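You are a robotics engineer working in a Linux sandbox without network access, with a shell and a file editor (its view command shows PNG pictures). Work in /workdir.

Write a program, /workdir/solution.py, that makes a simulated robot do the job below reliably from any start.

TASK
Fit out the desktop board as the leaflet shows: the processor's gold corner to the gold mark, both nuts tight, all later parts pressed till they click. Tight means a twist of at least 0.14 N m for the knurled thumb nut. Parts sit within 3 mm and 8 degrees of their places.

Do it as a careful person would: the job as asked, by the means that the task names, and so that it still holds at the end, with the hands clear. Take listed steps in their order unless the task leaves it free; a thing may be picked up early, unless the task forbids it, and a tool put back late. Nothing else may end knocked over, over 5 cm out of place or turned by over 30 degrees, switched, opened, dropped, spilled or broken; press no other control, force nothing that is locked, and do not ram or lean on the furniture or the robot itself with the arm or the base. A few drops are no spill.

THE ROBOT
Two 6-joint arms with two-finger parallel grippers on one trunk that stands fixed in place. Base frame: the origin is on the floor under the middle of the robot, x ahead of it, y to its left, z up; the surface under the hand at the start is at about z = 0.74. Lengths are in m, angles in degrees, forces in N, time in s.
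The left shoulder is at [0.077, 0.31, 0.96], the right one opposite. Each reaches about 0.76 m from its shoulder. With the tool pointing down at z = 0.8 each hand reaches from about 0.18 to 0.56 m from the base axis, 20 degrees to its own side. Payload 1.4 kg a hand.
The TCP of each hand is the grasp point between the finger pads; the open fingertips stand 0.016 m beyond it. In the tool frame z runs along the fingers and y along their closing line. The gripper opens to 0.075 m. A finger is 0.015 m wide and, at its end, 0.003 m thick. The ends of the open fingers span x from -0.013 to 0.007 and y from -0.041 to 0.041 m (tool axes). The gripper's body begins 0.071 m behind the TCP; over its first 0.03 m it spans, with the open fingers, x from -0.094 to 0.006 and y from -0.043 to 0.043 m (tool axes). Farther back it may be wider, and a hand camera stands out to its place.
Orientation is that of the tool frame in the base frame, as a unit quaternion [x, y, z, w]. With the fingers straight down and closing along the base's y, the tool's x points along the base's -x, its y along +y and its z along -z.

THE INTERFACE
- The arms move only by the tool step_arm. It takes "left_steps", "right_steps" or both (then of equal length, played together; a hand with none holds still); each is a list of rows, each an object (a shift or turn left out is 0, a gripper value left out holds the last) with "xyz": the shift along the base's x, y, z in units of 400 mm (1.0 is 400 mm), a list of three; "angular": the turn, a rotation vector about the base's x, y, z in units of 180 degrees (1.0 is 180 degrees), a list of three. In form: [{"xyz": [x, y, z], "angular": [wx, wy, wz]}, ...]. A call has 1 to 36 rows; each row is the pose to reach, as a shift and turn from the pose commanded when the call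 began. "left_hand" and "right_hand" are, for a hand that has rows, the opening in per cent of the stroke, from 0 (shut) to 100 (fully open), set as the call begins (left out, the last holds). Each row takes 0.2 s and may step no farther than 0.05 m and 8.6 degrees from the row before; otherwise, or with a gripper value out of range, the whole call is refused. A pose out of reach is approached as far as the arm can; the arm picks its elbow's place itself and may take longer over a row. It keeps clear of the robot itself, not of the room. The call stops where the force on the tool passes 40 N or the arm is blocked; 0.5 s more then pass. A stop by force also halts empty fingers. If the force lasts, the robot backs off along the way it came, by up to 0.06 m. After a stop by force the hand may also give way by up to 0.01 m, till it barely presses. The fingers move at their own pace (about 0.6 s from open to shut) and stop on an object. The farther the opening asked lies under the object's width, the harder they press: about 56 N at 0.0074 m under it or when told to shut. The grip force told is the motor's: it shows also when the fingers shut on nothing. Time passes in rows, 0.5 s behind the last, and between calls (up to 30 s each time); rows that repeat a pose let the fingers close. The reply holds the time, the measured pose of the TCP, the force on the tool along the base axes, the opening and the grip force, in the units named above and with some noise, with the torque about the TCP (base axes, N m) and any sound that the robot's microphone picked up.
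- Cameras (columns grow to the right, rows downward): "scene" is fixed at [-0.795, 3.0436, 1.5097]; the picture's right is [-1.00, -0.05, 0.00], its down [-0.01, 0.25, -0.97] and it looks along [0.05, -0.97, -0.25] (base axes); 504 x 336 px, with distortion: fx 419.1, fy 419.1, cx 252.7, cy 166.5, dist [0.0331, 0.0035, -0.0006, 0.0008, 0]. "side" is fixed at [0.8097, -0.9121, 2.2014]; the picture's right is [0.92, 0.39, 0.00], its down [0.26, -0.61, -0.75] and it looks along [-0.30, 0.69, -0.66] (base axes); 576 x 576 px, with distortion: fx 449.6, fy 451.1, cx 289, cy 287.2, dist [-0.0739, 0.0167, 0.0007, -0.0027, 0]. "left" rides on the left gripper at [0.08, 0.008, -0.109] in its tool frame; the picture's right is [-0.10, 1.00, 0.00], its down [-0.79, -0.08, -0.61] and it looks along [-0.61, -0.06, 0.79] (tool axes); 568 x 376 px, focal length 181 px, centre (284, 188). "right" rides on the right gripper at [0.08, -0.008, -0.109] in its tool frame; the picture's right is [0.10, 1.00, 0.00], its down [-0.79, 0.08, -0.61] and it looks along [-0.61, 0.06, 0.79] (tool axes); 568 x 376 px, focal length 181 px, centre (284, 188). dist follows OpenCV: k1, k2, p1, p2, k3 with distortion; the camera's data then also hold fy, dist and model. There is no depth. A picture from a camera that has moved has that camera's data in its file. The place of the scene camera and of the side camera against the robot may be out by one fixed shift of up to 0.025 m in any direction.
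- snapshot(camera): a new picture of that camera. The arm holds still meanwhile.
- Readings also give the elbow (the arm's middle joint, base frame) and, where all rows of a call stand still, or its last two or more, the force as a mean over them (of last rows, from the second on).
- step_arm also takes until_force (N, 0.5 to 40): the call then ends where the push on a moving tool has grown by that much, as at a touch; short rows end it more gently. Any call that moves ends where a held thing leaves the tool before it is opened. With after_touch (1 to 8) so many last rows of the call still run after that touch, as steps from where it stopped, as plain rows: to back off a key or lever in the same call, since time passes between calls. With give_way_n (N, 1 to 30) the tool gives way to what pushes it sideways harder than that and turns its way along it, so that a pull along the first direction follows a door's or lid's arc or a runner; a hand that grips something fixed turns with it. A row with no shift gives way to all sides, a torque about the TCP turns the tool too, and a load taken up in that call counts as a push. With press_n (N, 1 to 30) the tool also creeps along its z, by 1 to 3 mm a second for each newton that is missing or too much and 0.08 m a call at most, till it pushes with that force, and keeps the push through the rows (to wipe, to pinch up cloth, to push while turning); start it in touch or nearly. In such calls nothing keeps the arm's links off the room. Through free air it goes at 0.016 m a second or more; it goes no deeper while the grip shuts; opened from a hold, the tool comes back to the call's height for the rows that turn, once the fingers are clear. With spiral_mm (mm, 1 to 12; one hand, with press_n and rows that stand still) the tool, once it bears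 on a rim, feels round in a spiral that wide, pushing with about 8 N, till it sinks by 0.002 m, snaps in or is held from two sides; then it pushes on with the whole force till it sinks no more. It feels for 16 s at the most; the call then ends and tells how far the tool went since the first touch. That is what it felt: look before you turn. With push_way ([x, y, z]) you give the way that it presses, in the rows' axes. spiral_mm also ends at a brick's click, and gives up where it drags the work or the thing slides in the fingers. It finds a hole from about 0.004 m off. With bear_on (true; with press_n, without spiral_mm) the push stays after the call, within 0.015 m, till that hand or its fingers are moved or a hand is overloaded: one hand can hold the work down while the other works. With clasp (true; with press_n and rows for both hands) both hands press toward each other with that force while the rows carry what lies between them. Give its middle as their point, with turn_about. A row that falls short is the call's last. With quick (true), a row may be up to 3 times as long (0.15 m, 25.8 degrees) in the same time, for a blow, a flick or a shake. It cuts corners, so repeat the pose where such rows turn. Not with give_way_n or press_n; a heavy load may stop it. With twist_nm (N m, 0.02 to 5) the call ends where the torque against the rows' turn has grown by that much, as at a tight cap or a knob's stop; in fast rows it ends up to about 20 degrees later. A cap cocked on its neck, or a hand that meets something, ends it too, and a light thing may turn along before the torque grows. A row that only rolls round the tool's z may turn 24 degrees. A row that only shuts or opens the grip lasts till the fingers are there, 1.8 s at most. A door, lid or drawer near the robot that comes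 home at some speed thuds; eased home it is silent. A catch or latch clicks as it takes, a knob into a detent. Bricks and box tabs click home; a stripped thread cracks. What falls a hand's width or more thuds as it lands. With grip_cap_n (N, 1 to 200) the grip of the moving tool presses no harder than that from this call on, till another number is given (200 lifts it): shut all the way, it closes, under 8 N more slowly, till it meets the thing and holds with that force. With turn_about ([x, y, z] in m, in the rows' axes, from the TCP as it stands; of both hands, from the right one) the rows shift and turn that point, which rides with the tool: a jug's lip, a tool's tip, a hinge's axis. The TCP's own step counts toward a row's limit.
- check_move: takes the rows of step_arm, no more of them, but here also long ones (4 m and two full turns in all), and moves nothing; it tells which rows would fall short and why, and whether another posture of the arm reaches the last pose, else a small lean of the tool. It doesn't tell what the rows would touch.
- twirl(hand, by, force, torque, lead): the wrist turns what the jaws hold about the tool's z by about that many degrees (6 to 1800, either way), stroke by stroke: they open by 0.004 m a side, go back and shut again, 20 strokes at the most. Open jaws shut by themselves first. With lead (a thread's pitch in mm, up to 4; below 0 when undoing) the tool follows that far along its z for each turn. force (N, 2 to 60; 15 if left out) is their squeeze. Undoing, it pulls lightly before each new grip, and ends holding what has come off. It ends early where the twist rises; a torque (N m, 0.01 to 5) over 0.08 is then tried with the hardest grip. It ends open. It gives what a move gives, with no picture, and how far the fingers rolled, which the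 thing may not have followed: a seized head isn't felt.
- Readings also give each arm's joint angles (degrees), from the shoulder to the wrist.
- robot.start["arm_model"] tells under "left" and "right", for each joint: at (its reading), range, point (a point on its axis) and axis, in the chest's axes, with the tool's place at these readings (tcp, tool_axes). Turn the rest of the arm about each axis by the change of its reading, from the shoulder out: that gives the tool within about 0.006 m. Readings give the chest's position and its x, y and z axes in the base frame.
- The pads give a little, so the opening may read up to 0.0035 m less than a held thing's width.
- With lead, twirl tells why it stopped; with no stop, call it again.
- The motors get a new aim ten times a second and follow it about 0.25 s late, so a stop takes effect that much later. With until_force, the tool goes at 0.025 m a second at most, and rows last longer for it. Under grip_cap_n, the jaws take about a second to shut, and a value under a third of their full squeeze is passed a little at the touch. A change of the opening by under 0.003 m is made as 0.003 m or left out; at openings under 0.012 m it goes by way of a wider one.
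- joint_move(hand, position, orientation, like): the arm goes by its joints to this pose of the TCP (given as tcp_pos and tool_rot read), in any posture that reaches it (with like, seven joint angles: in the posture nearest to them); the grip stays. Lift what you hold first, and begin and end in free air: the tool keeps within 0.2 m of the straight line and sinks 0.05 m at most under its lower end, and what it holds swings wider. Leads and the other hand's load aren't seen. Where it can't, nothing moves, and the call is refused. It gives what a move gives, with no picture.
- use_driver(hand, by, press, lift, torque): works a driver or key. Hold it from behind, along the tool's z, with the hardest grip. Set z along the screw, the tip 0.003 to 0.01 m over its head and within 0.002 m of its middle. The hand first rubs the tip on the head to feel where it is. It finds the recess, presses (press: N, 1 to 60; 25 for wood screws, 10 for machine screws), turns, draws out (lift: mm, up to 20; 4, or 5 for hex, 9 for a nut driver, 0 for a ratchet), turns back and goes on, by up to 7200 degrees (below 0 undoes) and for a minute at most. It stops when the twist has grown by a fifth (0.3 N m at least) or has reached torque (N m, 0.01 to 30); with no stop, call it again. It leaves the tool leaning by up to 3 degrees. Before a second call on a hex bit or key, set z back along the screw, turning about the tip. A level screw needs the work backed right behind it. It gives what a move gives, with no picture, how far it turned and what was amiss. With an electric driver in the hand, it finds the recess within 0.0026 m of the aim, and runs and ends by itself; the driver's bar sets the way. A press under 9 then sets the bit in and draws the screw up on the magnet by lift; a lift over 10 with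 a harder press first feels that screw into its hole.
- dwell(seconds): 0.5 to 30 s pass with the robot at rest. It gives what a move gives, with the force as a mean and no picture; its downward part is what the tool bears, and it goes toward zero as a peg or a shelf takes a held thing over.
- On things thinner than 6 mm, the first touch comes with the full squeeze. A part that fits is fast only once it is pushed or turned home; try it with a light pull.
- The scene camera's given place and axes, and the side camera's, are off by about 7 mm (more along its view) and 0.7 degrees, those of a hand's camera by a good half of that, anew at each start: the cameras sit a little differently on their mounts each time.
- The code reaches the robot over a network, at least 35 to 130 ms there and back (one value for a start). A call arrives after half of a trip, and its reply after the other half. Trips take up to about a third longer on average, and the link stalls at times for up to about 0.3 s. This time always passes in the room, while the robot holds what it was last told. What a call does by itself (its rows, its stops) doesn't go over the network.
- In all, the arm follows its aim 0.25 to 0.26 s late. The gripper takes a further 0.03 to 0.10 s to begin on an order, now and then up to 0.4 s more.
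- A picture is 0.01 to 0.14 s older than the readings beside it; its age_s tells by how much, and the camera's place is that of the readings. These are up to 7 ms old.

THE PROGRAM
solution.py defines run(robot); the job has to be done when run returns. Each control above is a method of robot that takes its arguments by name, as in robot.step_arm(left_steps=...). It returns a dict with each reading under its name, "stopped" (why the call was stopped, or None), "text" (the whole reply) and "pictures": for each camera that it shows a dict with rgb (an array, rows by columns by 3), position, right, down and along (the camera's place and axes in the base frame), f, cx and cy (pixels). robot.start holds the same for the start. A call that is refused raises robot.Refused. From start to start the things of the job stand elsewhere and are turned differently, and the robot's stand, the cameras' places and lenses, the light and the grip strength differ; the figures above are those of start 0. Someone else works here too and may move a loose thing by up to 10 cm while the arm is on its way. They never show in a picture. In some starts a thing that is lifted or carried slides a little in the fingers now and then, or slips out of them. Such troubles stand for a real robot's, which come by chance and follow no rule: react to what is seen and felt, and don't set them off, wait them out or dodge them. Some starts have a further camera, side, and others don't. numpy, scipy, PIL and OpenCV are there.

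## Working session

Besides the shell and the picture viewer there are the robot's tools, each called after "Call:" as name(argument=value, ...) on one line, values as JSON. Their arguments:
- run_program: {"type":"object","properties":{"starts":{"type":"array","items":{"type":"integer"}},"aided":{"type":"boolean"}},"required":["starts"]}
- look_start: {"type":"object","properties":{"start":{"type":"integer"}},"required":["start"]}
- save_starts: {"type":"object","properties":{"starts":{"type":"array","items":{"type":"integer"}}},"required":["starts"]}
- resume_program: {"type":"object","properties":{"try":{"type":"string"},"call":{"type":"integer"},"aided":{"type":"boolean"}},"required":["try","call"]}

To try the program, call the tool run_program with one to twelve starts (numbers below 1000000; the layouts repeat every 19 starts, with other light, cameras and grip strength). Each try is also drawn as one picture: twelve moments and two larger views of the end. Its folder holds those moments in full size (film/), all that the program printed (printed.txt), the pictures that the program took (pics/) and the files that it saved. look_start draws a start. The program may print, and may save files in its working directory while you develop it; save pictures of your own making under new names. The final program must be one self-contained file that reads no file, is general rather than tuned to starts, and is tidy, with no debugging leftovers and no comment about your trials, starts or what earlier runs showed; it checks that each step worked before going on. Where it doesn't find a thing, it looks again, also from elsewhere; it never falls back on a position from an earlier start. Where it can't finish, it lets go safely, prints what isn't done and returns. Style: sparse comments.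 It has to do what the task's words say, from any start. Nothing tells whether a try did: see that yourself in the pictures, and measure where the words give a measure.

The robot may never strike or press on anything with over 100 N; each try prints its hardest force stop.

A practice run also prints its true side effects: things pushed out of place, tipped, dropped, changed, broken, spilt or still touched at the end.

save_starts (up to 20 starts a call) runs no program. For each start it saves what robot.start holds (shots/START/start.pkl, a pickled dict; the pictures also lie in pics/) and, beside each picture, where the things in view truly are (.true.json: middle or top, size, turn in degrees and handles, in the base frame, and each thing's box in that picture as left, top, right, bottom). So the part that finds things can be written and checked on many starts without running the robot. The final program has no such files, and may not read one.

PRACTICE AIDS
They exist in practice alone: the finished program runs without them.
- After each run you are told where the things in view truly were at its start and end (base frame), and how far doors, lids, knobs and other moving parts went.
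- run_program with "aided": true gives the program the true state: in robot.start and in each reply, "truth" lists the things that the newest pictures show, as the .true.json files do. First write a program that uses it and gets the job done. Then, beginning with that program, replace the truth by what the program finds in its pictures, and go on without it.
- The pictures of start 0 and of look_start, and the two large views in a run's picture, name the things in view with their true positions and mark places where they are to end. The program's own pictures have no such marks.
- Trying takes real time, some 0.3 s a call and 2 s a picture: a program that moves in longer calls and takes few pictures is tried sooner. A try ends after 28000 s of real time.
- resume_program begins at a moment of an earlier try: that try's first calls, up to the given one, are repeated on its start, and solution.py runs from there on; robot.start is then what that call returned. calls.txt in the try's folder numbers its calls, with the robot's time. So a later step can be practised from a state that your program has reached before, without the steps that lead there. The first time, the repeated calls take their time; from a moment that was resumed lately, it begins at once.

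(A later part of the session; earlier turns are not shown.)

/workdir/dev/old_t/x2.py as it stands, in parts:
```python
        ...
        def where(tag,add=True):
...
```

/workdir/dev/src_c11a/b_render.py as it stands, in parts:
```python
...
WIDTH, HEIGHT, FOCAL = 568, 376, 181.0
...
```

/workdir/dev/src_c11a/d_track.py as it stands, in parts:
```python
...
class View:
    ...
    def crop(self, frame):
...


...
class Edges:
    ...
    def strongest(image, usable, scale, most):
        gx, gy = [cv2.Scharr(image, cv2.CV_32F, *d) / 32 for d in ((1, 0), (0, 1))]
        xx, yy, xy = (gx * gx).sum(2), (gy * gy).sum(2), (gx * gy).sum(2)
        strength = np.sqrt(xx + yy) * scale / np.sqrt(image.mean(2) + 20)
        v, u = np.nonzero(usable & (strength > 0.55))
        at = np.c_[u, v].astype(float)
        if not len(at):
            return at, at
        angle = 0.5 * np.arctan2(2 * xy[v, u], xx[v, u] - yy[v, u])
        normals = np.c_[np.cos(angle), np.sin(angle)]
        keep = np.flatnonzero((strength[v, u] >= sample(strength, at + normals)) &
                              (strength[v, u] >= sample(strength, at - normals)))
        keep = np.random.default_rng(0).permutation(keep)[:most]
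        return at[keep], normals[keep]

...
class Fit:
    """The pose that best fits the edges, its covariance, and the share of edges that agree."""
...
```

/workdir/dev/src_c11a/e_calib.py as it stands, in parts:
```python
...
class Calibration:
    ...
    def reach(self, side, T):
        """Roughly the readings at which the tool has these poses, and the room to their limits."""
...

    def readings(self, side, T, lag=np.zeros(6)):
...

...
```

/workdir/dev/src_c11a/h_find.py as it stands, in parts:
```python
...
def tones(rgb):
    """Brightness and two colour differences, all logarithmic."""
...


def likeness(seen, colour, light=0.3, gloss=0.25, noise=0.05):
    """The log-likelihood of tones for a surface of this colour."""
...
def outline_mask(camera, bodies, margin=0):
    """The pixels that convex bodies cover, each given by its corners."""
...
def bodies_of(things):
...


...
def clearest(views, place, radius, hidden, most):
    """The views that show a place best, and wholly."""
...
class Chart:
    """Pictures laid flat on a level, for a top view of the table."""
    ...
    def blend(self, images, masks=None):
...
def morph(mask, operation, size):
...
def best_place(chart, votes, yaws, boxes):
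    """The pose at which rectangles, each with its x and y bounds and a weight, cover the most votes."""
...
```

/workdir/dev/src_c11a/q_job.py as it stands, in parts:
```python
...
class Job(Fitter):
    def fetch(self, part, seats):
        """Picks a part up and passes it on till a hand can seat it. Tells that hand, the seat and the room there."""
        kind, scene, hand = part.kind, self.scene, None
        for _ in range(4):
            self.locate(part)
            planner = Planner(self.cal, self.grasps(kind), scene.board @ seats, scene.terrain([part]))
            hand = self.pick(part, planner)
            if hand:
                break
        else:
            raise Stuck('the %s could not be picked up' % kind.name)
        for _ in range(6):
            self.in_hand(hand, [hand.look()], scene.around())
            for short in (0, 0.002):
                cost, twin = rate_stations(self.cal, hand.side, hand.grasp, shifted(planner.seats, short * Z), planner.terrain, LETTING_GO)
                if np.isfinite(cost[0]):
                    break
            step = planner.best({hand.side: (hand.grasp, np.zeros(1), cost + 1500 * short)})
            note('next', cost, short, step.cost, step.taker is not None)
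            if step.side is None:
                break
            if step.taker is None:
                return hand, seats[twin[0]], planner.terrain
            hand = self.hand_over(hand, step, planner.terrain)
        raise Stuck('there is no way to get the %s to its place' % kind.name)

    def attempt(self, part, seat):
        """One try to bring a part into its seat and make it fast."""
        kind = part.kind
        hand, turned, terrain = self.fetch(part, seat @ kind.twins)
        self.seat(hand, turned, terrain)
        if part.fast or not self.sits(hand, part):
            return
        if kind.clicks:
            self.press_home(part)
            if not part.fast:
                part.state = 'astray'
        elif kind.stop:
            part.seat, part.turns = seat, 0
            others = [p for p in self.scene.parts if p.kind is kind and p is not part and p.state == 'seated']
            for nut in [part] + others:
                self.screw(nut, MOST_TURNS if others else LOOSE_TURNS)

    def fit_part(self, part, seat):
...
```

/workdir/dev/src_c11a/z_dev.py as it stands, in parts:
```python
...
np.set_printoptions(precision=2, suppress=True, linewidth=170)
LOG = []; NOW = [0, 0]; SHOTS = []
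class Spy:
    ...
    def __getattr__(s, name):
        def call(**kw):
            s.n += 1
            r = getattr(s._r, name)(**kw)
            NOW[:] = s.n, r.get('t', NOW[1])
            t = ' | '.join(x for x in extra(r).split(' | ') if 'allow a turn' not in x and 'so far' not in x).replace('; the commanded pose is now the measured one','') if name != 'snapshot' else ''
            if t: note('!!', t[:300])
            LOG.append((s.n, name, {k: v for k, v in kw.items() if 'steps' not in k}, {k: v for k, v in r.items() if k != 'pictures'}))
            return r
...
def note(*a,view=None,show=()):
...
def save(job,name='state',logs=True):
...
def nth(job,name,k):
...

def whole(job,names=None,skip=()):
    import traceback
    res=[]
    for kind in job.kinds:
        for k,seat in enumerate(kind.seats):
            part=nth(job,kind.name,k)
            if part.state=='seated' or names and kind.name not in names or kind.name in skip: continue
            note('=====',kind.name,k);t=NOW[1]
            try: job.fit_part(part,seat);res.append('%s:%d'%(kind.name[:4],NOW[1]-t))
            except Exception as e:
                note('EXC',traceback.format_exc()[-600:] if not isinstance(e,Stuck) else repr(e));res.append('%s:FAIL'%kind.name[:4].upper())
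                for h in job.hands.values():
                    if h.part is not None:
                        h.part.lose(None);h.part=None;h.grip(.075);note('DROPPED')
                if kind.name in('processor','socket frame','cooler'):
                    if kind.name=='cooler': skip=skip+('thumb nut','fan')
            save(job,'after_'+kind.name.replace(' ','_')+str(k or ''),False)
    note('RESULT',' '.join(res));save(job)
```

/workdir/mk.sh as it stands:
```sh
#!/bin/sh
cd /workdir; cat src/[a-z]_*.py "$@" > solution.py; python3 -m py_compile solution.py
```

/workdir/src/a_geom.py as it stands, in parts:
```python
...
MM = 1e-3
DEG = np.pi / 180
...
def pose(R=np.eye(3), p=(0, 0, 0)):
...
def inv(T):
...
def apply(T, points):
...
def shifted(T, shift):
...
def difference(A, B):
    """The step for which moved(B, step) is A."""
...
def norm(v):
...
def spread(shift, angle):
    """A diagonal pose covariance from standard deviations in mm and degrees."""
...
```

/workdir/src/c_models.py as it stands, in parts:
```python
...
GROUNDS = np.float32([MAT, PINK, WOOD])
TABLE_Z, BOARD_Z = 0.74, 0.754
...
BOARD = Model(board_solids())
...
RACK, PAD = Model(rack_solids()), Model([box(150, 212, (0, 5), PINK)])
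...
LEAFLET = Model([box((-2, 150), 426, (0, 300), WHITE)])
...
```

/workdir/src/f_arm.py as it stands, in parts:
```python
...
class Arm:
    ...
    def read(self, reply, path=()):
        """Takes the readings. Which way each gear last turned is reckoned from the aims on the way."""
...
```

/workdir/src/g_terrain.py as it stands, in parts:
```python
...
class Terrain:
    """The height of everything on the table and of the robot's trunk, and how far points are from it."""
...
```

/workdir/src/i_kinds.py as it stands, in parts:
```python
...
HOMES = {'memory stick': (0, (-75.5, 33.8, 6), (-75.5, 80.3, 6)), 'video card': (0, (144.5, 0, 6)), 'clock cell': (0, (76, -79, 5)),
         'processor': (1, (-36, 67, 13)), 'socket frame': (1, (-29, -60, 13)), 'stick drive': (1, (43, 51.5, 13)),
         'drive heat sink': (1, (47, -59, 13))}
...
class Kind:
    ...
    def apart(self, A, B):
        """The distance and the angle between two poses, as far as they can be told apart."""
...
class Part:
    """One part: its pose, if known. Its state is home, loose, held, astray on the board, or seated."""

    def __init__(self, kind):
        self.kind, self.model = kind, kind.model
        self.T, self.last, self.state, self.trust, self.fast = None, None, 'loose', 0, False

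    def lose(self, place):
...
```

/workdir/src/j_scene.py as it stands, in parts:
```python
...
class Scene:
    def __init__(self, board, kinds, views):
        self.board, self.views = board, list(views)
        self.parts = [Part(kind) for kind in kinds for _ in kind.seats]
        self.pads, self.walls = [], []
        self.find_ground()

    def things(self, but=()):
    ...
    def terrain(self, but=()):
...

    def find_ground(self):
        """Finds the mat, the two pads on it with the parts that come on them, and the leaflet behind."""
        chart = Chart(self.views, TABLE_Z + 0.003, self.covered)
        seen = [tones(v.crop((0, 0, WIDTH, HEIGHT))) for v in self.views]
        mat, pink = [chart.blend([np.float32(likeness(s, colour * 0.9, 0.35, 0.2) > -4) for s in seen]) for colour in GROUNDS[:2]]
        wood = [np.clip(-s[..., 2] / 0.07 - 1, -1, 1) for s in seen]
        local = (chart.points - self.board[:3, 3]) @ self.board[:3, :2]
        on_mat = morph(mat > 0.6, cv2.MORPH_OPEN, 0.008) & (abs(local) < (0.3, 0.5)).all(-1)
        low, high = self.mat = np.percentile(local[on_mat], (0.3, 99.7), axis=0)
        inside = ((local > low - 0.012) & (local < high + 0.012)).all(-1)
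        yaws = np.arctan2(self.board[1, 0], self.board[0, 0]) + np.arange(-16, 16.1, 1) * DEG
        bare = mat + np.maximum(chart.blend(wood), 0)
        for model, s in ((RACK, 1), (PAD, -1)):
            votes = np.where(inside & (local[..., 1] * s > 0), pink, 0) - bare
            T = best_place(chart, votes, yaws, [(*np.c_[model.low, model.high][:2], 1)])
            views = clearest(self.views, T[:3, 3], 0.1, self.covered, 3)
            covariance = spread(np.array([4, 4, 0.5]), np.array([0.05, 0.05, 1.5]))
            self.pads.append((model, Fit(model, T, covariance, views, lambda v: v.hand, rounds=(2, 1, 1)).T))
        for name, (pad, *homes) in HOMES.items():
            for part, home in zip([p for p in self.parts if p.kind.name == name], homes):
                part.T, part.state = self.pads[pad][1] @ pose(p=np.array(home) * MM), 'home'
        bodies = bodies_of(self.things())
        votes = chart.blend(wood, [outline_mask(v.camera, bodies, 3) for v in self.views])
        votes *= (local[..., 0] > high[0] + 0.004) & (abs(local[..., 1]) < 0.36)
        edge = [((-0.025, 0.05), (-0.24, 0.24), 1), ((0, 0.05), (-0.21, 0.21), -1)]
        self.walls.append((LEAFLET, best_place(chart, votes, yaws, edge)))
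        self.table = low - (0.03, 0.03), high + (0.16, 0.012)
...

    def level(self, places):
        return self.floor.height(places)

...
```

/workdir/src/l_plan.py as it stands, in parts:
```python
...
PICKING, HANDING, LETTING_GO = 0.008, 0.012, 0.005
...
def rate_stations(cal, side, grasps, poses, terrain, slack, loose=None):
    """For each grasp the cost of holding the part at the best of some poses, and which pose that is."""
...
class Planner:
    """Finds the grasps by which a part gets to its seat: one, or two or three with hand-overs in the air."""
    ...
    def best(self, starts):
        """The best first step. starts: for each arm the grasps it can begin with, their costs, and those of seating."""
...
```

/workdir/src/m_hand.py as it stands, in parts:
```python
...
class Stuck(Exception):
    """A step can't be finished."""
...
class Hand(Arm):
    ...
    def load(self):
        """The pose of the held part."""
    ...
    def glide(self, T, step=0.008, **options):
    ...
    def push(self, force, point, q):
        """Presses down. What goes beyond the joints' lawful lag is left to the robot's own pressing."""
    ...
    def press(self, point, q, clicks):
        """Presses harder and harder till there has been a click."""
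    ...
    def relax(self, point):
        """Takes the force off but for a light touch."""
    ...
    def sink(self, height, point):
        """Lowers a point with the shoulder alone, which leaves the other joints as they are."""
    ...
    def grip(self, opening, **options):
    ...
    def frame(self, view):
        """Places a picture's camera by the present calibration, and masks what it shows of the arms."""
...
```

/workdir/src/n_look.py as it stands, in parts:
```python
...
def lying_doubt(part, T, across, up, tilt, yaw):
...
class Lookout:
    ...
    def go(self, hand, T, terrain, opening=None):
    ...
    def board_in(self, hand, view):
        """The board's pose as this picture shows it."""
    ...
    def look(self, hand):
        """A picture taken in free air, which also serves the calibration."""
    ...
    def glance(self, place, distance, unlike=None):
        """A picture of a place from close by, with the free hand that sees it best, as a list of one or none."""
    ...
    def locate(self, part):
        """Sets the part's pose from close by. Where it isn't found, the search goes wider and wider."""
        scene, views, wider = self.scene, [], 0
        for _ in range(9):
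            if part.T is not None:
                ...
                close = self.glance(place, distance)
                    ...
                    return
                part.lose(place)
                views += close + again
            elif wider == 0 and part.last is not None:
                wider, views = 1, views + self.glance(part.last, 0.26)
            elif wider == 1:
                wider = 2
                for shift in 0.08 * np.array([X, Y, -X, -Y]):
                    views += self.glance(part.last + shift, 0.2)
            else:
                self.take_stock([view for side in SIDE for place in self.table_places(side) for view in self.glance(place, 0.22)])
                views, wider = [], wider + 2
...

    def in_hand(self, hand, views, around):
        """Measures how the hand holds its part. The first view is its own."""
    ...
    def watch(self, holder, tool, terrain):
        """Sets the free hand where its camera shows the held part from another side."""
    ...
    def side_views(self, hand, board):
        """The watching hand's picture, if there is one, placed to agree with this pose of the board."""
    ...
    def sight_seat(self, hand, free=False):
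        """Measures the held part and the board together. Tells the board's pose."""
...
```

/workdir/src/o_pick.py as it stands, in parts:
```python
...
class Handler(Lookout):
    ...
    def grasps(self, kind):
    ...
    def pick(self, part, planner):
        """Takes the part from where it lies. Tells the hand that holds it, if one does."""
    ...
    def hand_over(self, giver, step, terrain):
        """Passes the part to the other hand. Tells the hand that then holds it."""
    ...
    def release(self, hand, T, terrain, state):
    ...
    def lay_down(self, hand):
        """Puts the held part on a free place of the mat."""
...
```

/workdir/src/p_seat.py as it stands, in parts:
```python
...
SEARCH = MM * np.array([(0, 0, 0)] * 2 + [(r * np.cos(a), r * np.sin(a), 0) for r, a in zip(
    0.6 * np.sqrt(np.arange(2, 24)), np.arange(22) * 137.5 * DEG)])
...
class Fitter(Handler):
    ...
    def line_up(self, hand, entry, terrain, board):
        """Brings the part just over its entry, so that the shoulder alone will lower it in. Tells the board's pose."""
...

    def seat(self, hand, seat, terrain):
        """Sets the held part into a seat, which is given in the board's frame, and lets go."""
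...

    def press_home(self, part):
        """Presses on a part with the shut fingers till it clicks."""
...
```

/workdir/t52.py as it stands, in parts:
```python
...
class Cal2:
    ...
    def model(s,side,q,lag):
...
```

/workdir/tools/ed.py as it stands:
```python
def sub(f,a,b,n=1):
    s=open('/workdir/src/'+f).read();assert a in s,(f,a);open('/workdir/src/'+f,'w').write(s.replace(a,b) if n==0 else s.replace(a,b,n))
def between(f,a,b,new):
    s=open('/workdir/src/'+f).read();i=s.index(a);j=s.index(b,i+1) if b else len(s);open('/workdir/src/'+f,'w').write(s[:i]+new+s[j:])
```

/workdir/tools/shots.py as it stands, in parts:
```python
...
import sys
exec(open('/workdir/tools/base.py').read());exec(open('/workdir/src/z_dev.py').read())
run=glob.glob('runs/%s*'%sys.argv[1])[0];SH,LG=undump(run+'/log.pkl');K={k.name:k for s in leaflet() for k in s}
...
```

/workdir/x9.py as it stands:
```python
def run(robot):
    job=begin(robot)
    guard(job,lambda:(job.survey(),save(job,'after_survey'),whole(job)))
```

View /workdir/v/a.png

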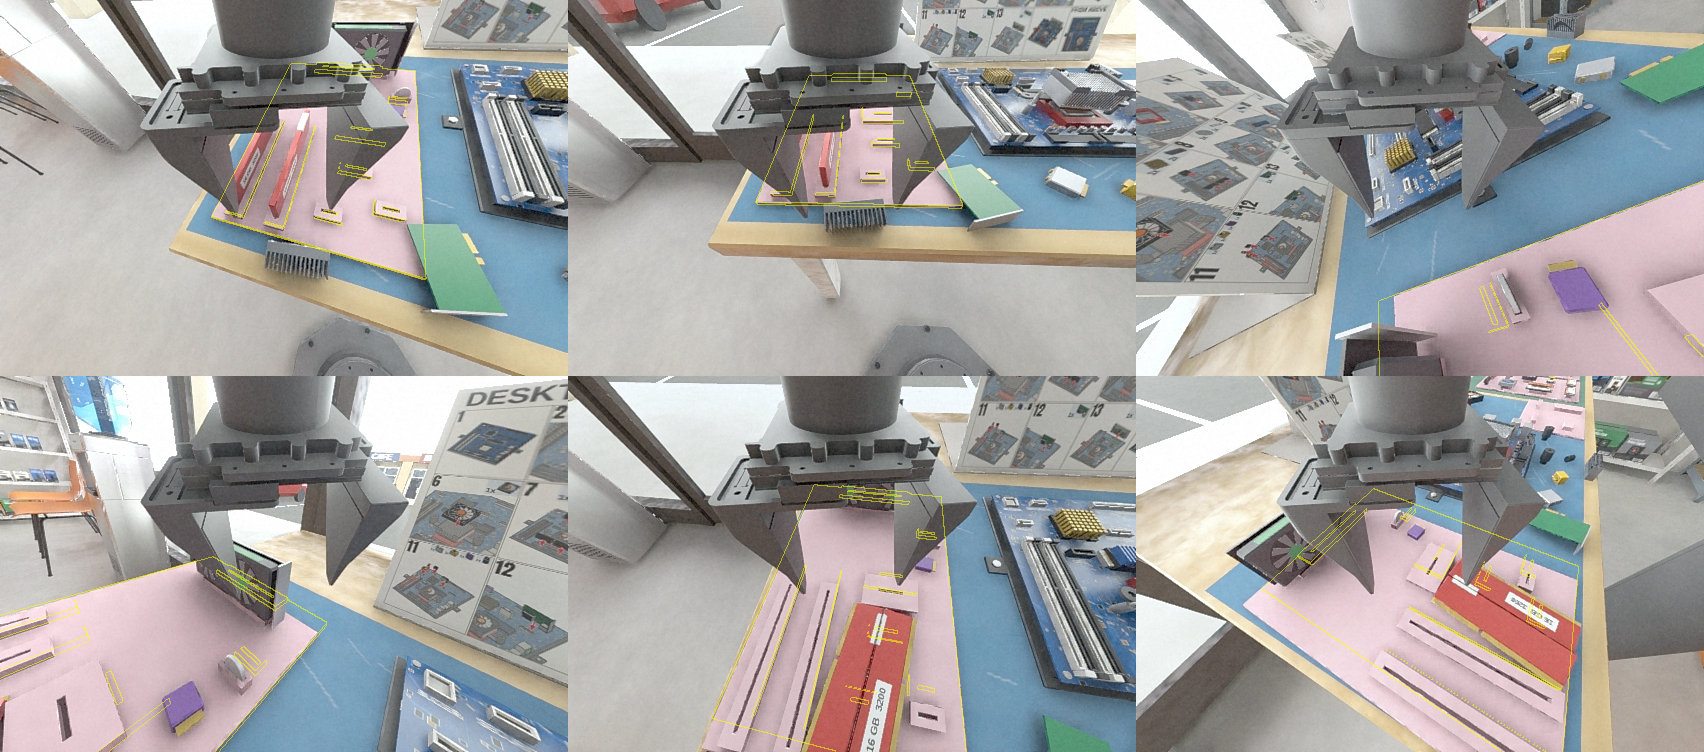

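```bash
cd /workdir && python3 - <<'E'
exec(open('/workdir/tools/ed.py').read())
between('j_scene.py',"    def find_ground(self):","    def level(self",'''    def grounds(self, views):
        """A chart of some views, with how much the mat, a pad and the bare table show at each place of it."""
        chart = Chart(views, TABLE_Z + 0.003, self.covered)
        seen = [tones(v.crop((0, 0, WIDTH, HEIGHT))) for v in views]
        mat, pink = [chart.blend([np.float32(likeness(s, colour * 0.9, 0.35, 0.2) > -4) for s in seen]) for colour in GROUNDS[:2]]
        return chart, mat, pink, [np.clip(-s[..., 2] / 0.07 - 1, -1, 1) for s in seen]

    def find_pad(self, k, views, grounds):
        """Finds the rack on the left or the pad on the right, and with it the parts that come on it."""
        (chart, mat, pink, wood), model = grounds, (RACK, PAD)[k]
        local = (chart.points - self.board[:3, 3]) @ self.board[:3, :2]
        inside = ((local > self.mat[0] - 0.012) & (local < self.mat[1] + 0.012)).all(-1) & ((local[..., 1] < 0) == k)
        votes = np.where(inside, pink, 0) - mat - np.maximum(chart.blend(wood), 0)
        T = best_place(chart, votes, self.yaws, [(*np.c_[model.low, model.high][:2], 1)])
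        covariance = spread(np.array([4, 4, 0.5]), np.array([0.05, 0.05, 1.5]))
        T = Fit(model, T, covariance, clearest(views, T[:3, 3], 0.1, self.covered, 3), lambda v: v.hand, (2, 1, 1)).T
        self.pads[k:k + 1] = [(model, T)]
        self.floor = Terrain([(BOARD, self.board)] + self.pads)
        for part in self.parts:
            if part.state == 'home' and part.home[0] == k:
                part.T = T @ pose(p=np.array(part.home[1]) * MM)

    def find_ground(self):
        """Finds the mat, the two pads on it and the leaflet behind."""
        chart, mat, _, wood = grounds = self.grounds(self.views)
        local = (chart.points - self.board[:3, 3]) @ self.board[:3, :2]
        on_mat = morph(mat > 0.6, cv2.MORPH_OPEN, 0.008) & (abs(local) < (0.3, 0.5)).all(-1)
        low, high = self.mat = np.percentile(local[on_mat], (0.3, 99.7), axis=0)
        for k in (0, 1):
            self.find_pad(k, self.views, grounds)
        bodies = bodies_of(self.things())
        votes = chart.blend(wood, [outline_mask(v.camera, bodies, 3) for v in self.views])
        votes *= (local[..., 0] > high[0] + 0.004) & (abs(local[..., 1]) < 0.36)
        edge = [((-0.025, 0.05), (-0.24, 0.24), 1), ((0, 0.05), (-0.21, 0.21), -1)]
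        self.walls.append((LEAFLET, best_place(chart, votes, self.yaws, edge)))
        self.table = low - (0.03, 0.03), high + (0.16, 0.012)
        self.on_table = ((local > self.table[0]) & (local < self.table[1])).all(-1)

''')
sub('j_scene.py',"""        self.parts = [Part(kind) for kind in kinds for _ in kind.seats]
""","""        self.parts = [Part(kind, k) for kind in kinds for k in range(len(kind.seats))]
        self.yaws = np.arctan2(board[1, 0], board[0, 0]) + np.arange(-16, 16.1, 1) * DEG
""")
sub('i_kinds.py',"""    def __init__(self, kind):
        self.kind, self.model = kind, kind.model
        self.T, self.last, self.state, self.trust, self.fast = None, None, 'loose', 0, False
""","""    def __init__(self, kind, number):
        self.kind, self.model, homes = kind, kind.model, HOMES.get(kind.name)
        self.home, self.state = homes and (homes[0], homes[1 + number]), 'home' if homes else 'loose'
        self.T, self.last, self.trust, self.fast = None, None, 0, False
""")
sub('n_look.py',"""        scene, views, wider = self.scene, [], 0
        for _ in range(9):""","""        scene, views, wider = self.scene, [], 0
        for tries in range(9):""")
sub('n_look.py',"""                part.lose(place)
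                views += close + again
""","""                views += close + again
                if part.state == 'home' and tries == 0:
                    pad = scene.pads[part.home[0]][1]
                    views += [view for x in (-0.08, 0.08) for view in self.glance(apply(pad, x * X), 0.24)]
                    scene.find_pad(part.home[0], views, scene.grounds(views))
                    note('pad', difference(scene.pads[part.home[0]][1], pad))
                else:
                    part.lose(place)
""")
between('p_seat.py',"    def seat(self","    def press_home",'''    def seat(self, hand, seat, terrain, offsets):
        """Tries to set the held part into a seat, which is given in the board's frame. Tells whether it went in and was let go."""
        part, kind = hand.part, hand.part.kind
        entry, stop, first = shifted(seat, kind.entry * Z), shifted(seat, kind.stop * Z), hand.grasp.G[0].copy()
        self.go(hand, shifted(self.scene.board @ entry, 0.02 * Z) @ inv(first), terrain)
        self.watch(hand, shifted(hand.tool, -0.018 * Z), terrain)
        board = self.sight_seat(hand, True)
        for offset in offsets:
            slid = difference(inv(hand.grasp.G[0]), inv(first))
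            if norm(slid[3:]) > 8 * DEG:
                break
            board = self.line_up(hand, shifted(entry, offset), terrain, board)
            point, clicks = apply(board, seat[:3, 3]), hand.clicks
            home = self.cal.readings(hand.side, board @ shifted(stop, offset) @ inv(hand.grasp.G[0]))
            hand.push(5, point, hand.sink(hand.load[2, 3] - point[2] - kind.entry + 0.001, point))
            hand.push(10, point, home)
            inside = hand.clicks > clicks
            if not inside:
                felt = hand.load[2, 3] - point[2] + 0.0023
                seen = self.sight_seat(hand)
                miss = difference(hand.load, seen @ seat)
                note('peck', offset, felt, miss, hand.force)
                inside = (felt + 2 * miss[2]) / 3 < (kind.entry + kind.stop) / 2 + 0.0005 and norm(miss[:2]) < 0.0025
            if inside and kind.clicks:
                hand.press(point, home, clicks)
            hand.relax(point)
            if inside and kind.clicks and hand.clicks == clicks:
                seen = self.sight_seat(hand)
                miss = difference(hand.load, seen @ seat)
                inside = miss[2] < kind.entry - 0.0007 and norm(miss[:2]) < 0.002
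                note('no click', miss, inside)
            if inside or hand.clicks > clicks:
                self.release(hand, self.scene.board @ stop, terrain, 'seated')
                part.fast = hand.clicks > clicks
                return True
            hand.glide(shifted(hand.tool, (point[2] + kind.entry + 0.01 - hand.load[2, 3]) * Z))
        hand.glide(shifted(hand.tool, 0.02 * Z))
        return False

    def sits(self, hand, part):
        """Looks whether a part that was let go sits in its seat, or so that a press can bring it home."""
        scene, kind, view = self.scene, part.kind, hand.look()
        fit = self.board_in(hand, view)
        board = fit.T if fit.share > 0.5 else scene.board
        shift = board @ inv(scene.board)
        around = [(model, shift @ T) for model, T in scene.around([part])]
        T, views = shift @ part.T, [view] + self.side_views(hand, board)
        fit = max((Fit(part.model, T, lying_doubt(part, T, size, size, 2 * size, 2 * size), views, lambda v: v.hand + around, rounds)
                   for size, rounds in ((1, (1, 1)), (4, (3, 2, 1, 1)))), key=lambda f: f.share - 30 * norm(f.T[:3, 3] - T[:3, 3]))
        miss, angle = fit.T[:3, 3] - T[:3, 3], kind.apart(fit.T, T)[1]
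        for view in views: note('sits', fit.share, difference(fit.T, T), view=view, show=[(part.model, fit.T)])
        high, askew = (kind.entry, 8 * DEG) if kind.clicks else (min(kind.entry / 2, 0.003), 3.5 * DEG)
        if fit.share > 0.4 and norm(miss[:2]) < 0.002 and miss[2] < high and angle < askew:
            return True
        part.T, part.state = inv(shift) @ fit.T, 'astray'
        return False

''')
between('q_job.py',"    def fetch(self","        if part.fast or not",'''    def fetch(self, part, seats):
        """Picks a part up. Tells the hand that holds it, and the planner for its further way."""
        kind, scene = part.kind, self.scene
        for _ in range(4):
            self.locate(part)
            planner = Planner(self.cal, self.grasps(kind), scene.board @ seats, scene.terrain([part]))
            hand = self.pick(part, planner)
            if hand:
                return hand, planner
        raise Stuck('the %s could not be picked up' % kind.name)

    def arrange(self, hand, planner):
        """Passes the part on till a hand can seat it. Tells that hand, and which of the planner's seats it can reach."""
        for _ in range(6):
            self.in_hand(hand, [hand.look()], self.scene.around())
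            for short in (0, 0.002):
                cost, twin = rate_stations(self.cal, hand.side, hand.grasp, shifted(planner.seats, short * Z), planner.terrain, LETTING_GO)
                if np.isfinite(cost[0]):
                    break
            step = planner.best({hand.side: (hand.grasp, np.zeros(1), cost + 1500 * short)})
            note('next', cost, short, step.cost, step.taker is not None)
            if step.side is None:
                break
            if step.taker is None:
                return hand, twin[0]
            hand = self.hand_over(hand, step, planner.terrain)
        raise Stuck('there is no way to get the %s to its place' % hand.part.kind.name)

    def attempt(self, part, seat):
        """One try to bring a part into its seat and make it fast."""
        kind, seats = part.kind, seat @ part.kind.twins
        hand, planner = self.fetch(part, seats)
        for offsets in np.split(SEARCH, 3):
            hand, twin = self.arrange(hand, planner)
            if self.seat(hand, seats[twin], planner.terrain, offsets):
                break
        else:
            raise Stuck('the %s does not go into its place' % kind.name)
''')
sub('d_track.py',"np.sqrt(image.mean(2) + 20)","np.sqrt(abs(image.mean(2)) + 20)")
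sub('z_dev.py',"""            s.n += 1
""","""            s.n += 1
            if LIMIT and s.n > LIMIT[0]: LIMIT.clear(); s.n -= 1; raise Budget()
""")
sub('z_dev.py',"LOG = [];","class Budget(Exception): pass\nLIMIT = []; LOG = [];")
between('z_dev.py',"def whole(",None,'''def whole(job,names=None,skip=(),budget=170):
    import traceback
    res=[];ghosts=[]
    for kind in job.kinds:
        for k,seat in enumerate(kind.seats):
            part=nth(job,kind.name,k)
            if names and not any(kind.name.startswith(n) for n in names) and part.state!='seated':
                job.scene.walls.append((kind.model,job.scene.board@seat));continue
            if part.state=='seated' or kind.name in skip: continue
            note('=====',kind.name,k);t=NOW[0];LIMIT[:]=[t+budget+(160 if kind.stop else 0)]
            try: job.fit_part(part,seat);res.append('%s:%d'%(kind.name[:4],NOW[0]-t));LIMIT.clear()
            except Exception as e:
                LIMIT.clear();note('EXC',traceback.format_exc()[-600:] if not isinstance(e,(Stuck,Budget)) else repr(e));res.append('%s:FAIL'%kind.name[:4].upper())
                for h in job.hands.values():
                    if h.part is not None:
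                        try: h.glide(shifted(h.tool,.02*Z));job.lay_down(h)
                        except Exception as e:
                            note('DROPPED',repr(e))
                            if h.part is not None: h.part.lose(None);h.part=None
                            h.grip(.075)
                if kind.name=='cooler': skip=skip+('thumb nut','fan')
            save(job,'after_'+kind.name.replace(' ','_')+str(k or ''),False)
    note('RESULT',' '.join(res));print(' '.join(res));save(job)
''')
E
grep -n "self.walls" src/*.py
```

```text
src/j_scene.py:10:        self.pads, self.walls = [], []
src/j_scene.py:20:        return Terrain(self.around(but) + self.walls)
src/j_scene.py:27:        return view.blocked | outline_mask(view.camera, bodies_of([(BOARD, self.board)] + view.hand + self.walls), 1)
src/j_scene.py:87:        self.walls.append((LEAFLET, best_place(chart, votes, self.yaws, edge)))
```

```bash
cd /workdir && ./mk.sh x9.py && python3 -c "import solution"
```

```text
(no output)
```

Call:
run_program(starts=[4,8,3,7])

```text
start 4: the program ran to its end; ended at 3330 s after 1695 calls; force stops 2, the hardest at 47 N; side effects: desktop network on the floor; picture: runs/034_start4/film.png
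truly, at the start (base frame, m): desktop processor middle [0.328, -0.268, 0.756], turned -91.0 degrees; socket frame middle [0.334, -0.395, 0.757], turned -91.0 degrees; finned cooler middle [0.517, -0.298, 0.757], turned -89.0 degrees; knurled thumb nut middle [0.361, -0.086, 0.752], turned 55.0 degrees; knurled thumb nut middle [0.429, -0.184, 0.752], turned -23.0 degrees; cooler fan middle [0.607, -0.365, 0.747], turned 58.0 degrees; red memory stick middle [0.388, 0.341, 0.763], turned -90.0 degrees; red memory stick middle [0.388, 0.295, 0.763], turned -90.0 degrees; stick drive middle [0.408, -0.284, 0.755], turned -91.0 degrees; drive heat sink middle [0.41, -0.394, 0.758], turned -91.0 degrees; long heat sink middle [0.634, -0.234, 0.747], turned 174.0 degrees; long heat sink middle [0.29, 0.264, 0.75], turned -82.0 degrees; square heat sink middle [0.497, 0.352, 0.752], turned -13.0 degrees; clock cell middle [0.542, 0.179, 0.755], turned -90.0 degrees; twin fan video card middle [0.601, 0.261, 0.781], turned -90.0 degrees; fast network card middle [0.321, 0.142, 0.745], turned -165.0 degrees
truly, at the end (base frame, m): desktop processor middle [0.464, -0.04, 0.76], turned -90.0 degrees; socket frame middle [0.464, -0.04, 0.758], turned -90.0 degrees; finned cooler middle [0.464, -0.041, 0.781], turned 90.0 degrees; knurled thumb nut middle [0.464, -0.098, 0.784], turned -24.0 degrees; knurled thumb nut middle [0.284, -0.187, 0.752], turned 166.0 degrees; cooler fan middle [0.464, -0.041, 0.802], turned -180.0 degrees; red memory stick middle [0.47, 0.081, 0.773], turned -90.0 degrees; red memory stick middle [0.47, 0.061, 0.773], turned -90.0 degrees; stick drive middle [0.526, -0.045, 0.758], turned -90.0 degrees; drive heat sink middle [0.526, -0.045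, 0.766], turned 90.0 degrees; long heat sink middle [0.372, -0.074, 0.747], turned -90.0 degrees; long heat sink middle [0.286, -0.089, 0.752], turned -87.0 degrees; square heat sink middle [0.574, 0.013, 0.763], turned 0.0 degrees; twin fan video card middle [0.601, 0.262, 0.781], turned -90.0 degrees; fast network card middle [0.39, 0.118, 0.008], turned -55.0 degrees; wireless module middle [0.57, -0.039, 0.772], turned -90.0 degrees
proc:30 sock:31 cool:32 THUM:FAIL thum:117 fan:45 squa:60 LONG:FAIL LONG:FAIL cloc:116 stic:86 driv:75 memo:40 memo:36 SECU:FAIL BUZZ:FAIL STAR:FAIL wire:53 NETW:FAIL VIDE:FAIL

start 8: the program ran to its end; ended at 3099 s after 1451 calls; force stops 0; side effects: none; picture: runs/034_start8/film.png
truly, at the start (base frame, m): desktop processor middle [0.324, -0.253, 0.756], turned -84.0 degrees; socket frame middle [0.344, -0.379, 0.757], turned -84.0 degrees; finned cooler middle [0.536, -0.275, 0.757], turned -92.0 degrees; knurled thumb nut middle [0.686, -0.194, 0.752], turned 50.0 degrees; knurled thumb nut middle [0.69, -0.238, 0.752], turned -10.0 degrees; cooler fan middle [0.623, -0.277, 0.747], turned 28.0 degrees; red memory stick middle [0.388, 0.341, 0.763], turned -90.0 degrees; red memory stick middle [0.388, 0.295, 0.763], turned -90.0 degrees; stick drive middle [0.405, -0.261, 0.755], turned -84.0 degrees; drive heat sink middle [0.42, -0.37, 0.758], turned -84.0 degrees; long heat sink middle [0.566, -0.425, 0.747], turned 40.0 degrees; long heat sink middle [0.326, 0.063, 0.747], turned -1.0 degrees; square heat sink middle [0.556, 0.361, 0.752], turned 0.0 degrees; twin fan video card middle [0.601, 0.261, 0.781], turned -90.0 degrees; fast network card middle [0.401, 0.151, 0.748], turned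 60.0 degrees; wireless module middle [0.421, 0.391, 0.744], turned -159.0 degrees
truly, at the end (base frame, m): desktop processor middle [0.464, -0.04, 0.76], turned -90.0 degrees; socket frame middle [0.464, -0.04, 0.758], turned -90.0 degrees; finned cooler middle [0.464, -0.04, 0.781], turned 90.0 degrees; knurled thumb nut middle [0.464, -0.098, 0.784], turned -22.0 degrees; knurled thumb nut middle [0.464, 0.018, 0.784], turned 48.0 degrees; cooler fan middle [0.464, -0.04, 0.801], turned 90.0 degrees; red memory stick middle [0.47, 0.081, 0.773], turned -90.0 degrees; red memory stick middle [0.47, 0.061, 0.773], turned -90.0 degrees; stick drive middle [0.526, -0.045, 0.758], turned -90.0 degrees; drive heat sink middle [0.526, -0.045, 0.766], turned 90.0 degrees; long heat sink middle [0.403, -0.073, 0.768], turned 89.0 degrees; long heat sink middle [0.403, -0.007, 0.768], turned 90.0 degrees; square heat sink middle [0.574, 0.013, 0.763], turned 0.0 degrees; clock cell middle [0.281, -0.159, 0.75], turned -91.0 degrees; twin fan video card middle [0.6, 0.261, 0.781], turned -90.0 degrees; fast network card middle [0.182, -0.06, 0.054], turned -45.0 degrees
proc:33 sock:50 cool:33 thum:114 thum:116 fan:59 squa:129 long:150 long:51 CLOC:FAIL stic:65 driv:36 memo:27 memo:59 SECU:FAIL BUZZ:FAIL star:43 WIRE:FAIL NETW:FAIL VIDE:FAIL

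start 3: the program ran to its end; ended at 3009 s after 1483 calls; force stops 3, the hardest at 42 N; side effects: none; picture: runs/034_start3/film.png
truly, at the start (base frame, m): desktop processor middle [0.337, -0.31, 0.756], turned -89.0 degrees; socket frame middle [0.346, -0.437, 0.757], turned -89.0 degrees; finned cooler middle [0.541, -0.313, 0.757], turned -93.0 degrees; knurled thumb nut middle [0.713, -0.474, 0.752], turned -158.0 degrees; knurled thumb nut middle [0.613, -0.233, 0.752], turned 138.0 degrees; cooler fan middle [0.683, -0.307, 0.747], turned -86.0 degrees; red memory stick middle [0.386, 0.301, 0.763], turned -91.0 degrees; red memory stick middle [0.385, 0.255, 0.763], turned -91.0 degrees; stick drive middle [0.417, -0.325, 0.755], turned -89.0 degrees; drive heat sink middle [0.422, -0.435, 0.758], turned -89.0 degrees; long heat sink middle [0.519, -0.443, 0.747], turned 168.0 degrees; long heat sink middle [0.336, -0.034, 0.747], turned 72.0 degrees; twin fan video card middle [0.597, 0.219, 0.781], turned -91.0 degrees; fast network card middle [0.326, 0.056, 0.745], turned -162.0 degrees; wireless module middle [0.462, 0.12, 0.749], turned -34.0 degrees; security module middle [0.296, 0.108, 0.746], turned 150.0 degrees
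truly, at the end (base frame, m): desktop processor middle [0.464, -0.09, 0.76], turned -90.0 degrees; socket frame middle [0.464, -0.09, 0.758], turned -90.0 degrees; finned cooler middle [0.464, -0.089, 0.781], turned 90.0 degrees; knurled thumb nut middle [0.713, -0.474, 0.752], turned -158.0 degrees; knurled thumb nut middle [0.464, -0.032, 0.784], turned -38.0 degrees; cooler fan middle [0.464, -0.089, 0.802], turned 0.0 degrees; red memory stick middle [0.47, 0.031, 0.773], turned -90.0 degrees; red memory stick middle [0.389, 0.252, 0.763], turned -90.0 degrees; stick drive middle [0.526, -0.095, 0.758], turned -90.0 degrees; drive heat sink middle [0.526, -0.095, 0.766], turned 90.0 degrees; long heat sink middle [0.505, -0.484, 0.752], turned 1.0 degrees; long heat sink middle [0.403, -0.123, 0.768], turned -90.0 degrees; square heat sink middle [0.28, -0.19, 0.748], turned 90.0 degrees; clock cell middle [0.277, -0.24, 0.75], turned -91.0 degrees; twin fan video card middle [0.602, 0.217, 0.781], turned -90.0 degrees; fast network card middle [0.554, -0.151, 0.764], turned -99.0 degrees
proc:33 sock:27 cool:40 thum:109 THUM:FAIL fan:134 SQUA:FAIL LONG:FAIL long:59 CLOC:FAIL stic:53 driv:48 MEMO:FAIL memo:157 secu:135 BUZZ:FAIL STAR:FAIL wire:59 NETW:FAIL VIDE:FAIL

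start 7: the program ran to its end; ended at 3249 s after 1480 calls; force stops 0; side effects: desktop network on the floor; picture: runs/034_start7/film.png
truly, at the start (base frame, m): desktop processor middle [0.346, -0.358, 0.756], turned -92.0 degrees; socket frame middle [0.348, -0.485, 0.757], turned -92.0 degrees; finned cooler middle [0.516, -0.372, 0.757], turned -85.0 degrees; knurled thumb nut middle [0.292, -0.268, 0.752], turned 49.0 degrees; knurled thumb nut middle [0.558, -0.483, 0.752], turned -72.0 degrees; cooler fan middle [0.721, -0.413, 0.747], turned 39.0 degrees; red memory stick middle [0.383, 0.247, 0.763], turned -88.0 degrees; red memory stick middle [0.385, 0.201, 0.763], turned -88.0 degrees; stick drive middle [0.426, -0.377, 0.755], turned -92.0 degrees; drive heat sink middle [0.424, -0.487, 0.758], turned -92.0 degrees; long heat sink middle [0.59, -0.363, 0.747], turned 108.0 degrees; long heat sink middle [0.33, -0.019, 0.747], turned 40.0 degrees; square heat sink middle [0.518, 0.276, 0.752], turned 29.0 degrees; twin fan video card middle [0.598, 0.175, 0.781], turned -88.0 degrees; fast network card middle [0.448, 0.165, 0.75], turned 8.0 degrees; wireless module middle [0.32, -0.133, 0.744], turned 144.0 degrees
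truly, at the end (base frame, m): desktop processor middle [0.335, -0.26, 0.743], turned -90.0 degrees; socket frame middle [0.464, -0.14, 0.758], turned -90.0 degrees; finned cooler middle [0.463, -0.14, 0.78], turned 90.0 degrees; knurled thumb nut middle [0.464, -0.082, 0.783], turned -106.0 degrees; knurled thumb nut middle [0.464, -0.198, 0.783], turned 32.0 degrees; cooler fan middle [0.286, 0.017, 0.748], turned 150.0 degrees; red memory stick middle [0.47, -0.019, 0.773], turned -90.0 degrees; red memory stick middle [0.47, -0.039, 0.773], turned -90.0 degrees; stick drive middle [0.526, -0.145, 0.758], turned -90.0 degrees; drive heat sink middle [0.526, -0.145, 0.766], turned -90.0 degrees; long heat sink middle [0.403, -0.107, 0.768], turned -91.0 degrees; long heat sink middle [0.403, -0.173, 0.768], turned 90.0 degrees; square heat sink middle [0.574, -0.087, 0.763], turned 90.0 degrees; clock cell middle [0.53, -0.075, 0.765], turned -90.0 degrees; twin fan video card middle [0.598, 0.175, 0.781], turned -88.0 degrees; fast network card middle [0.218, -0.247, 0.005], turned 164.0 degrees
PROC:FAIL sock:35 cool:32 thum:152 thum:150 FAN:FAIL squa:97 long:39 long:123 cloc:33 stic:45 driv:119 memo:24 memo:34 SECU:FAIL BUZZ:FAIL star:63 wire:45 NETW:FAIL VIDE:FAIL
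```

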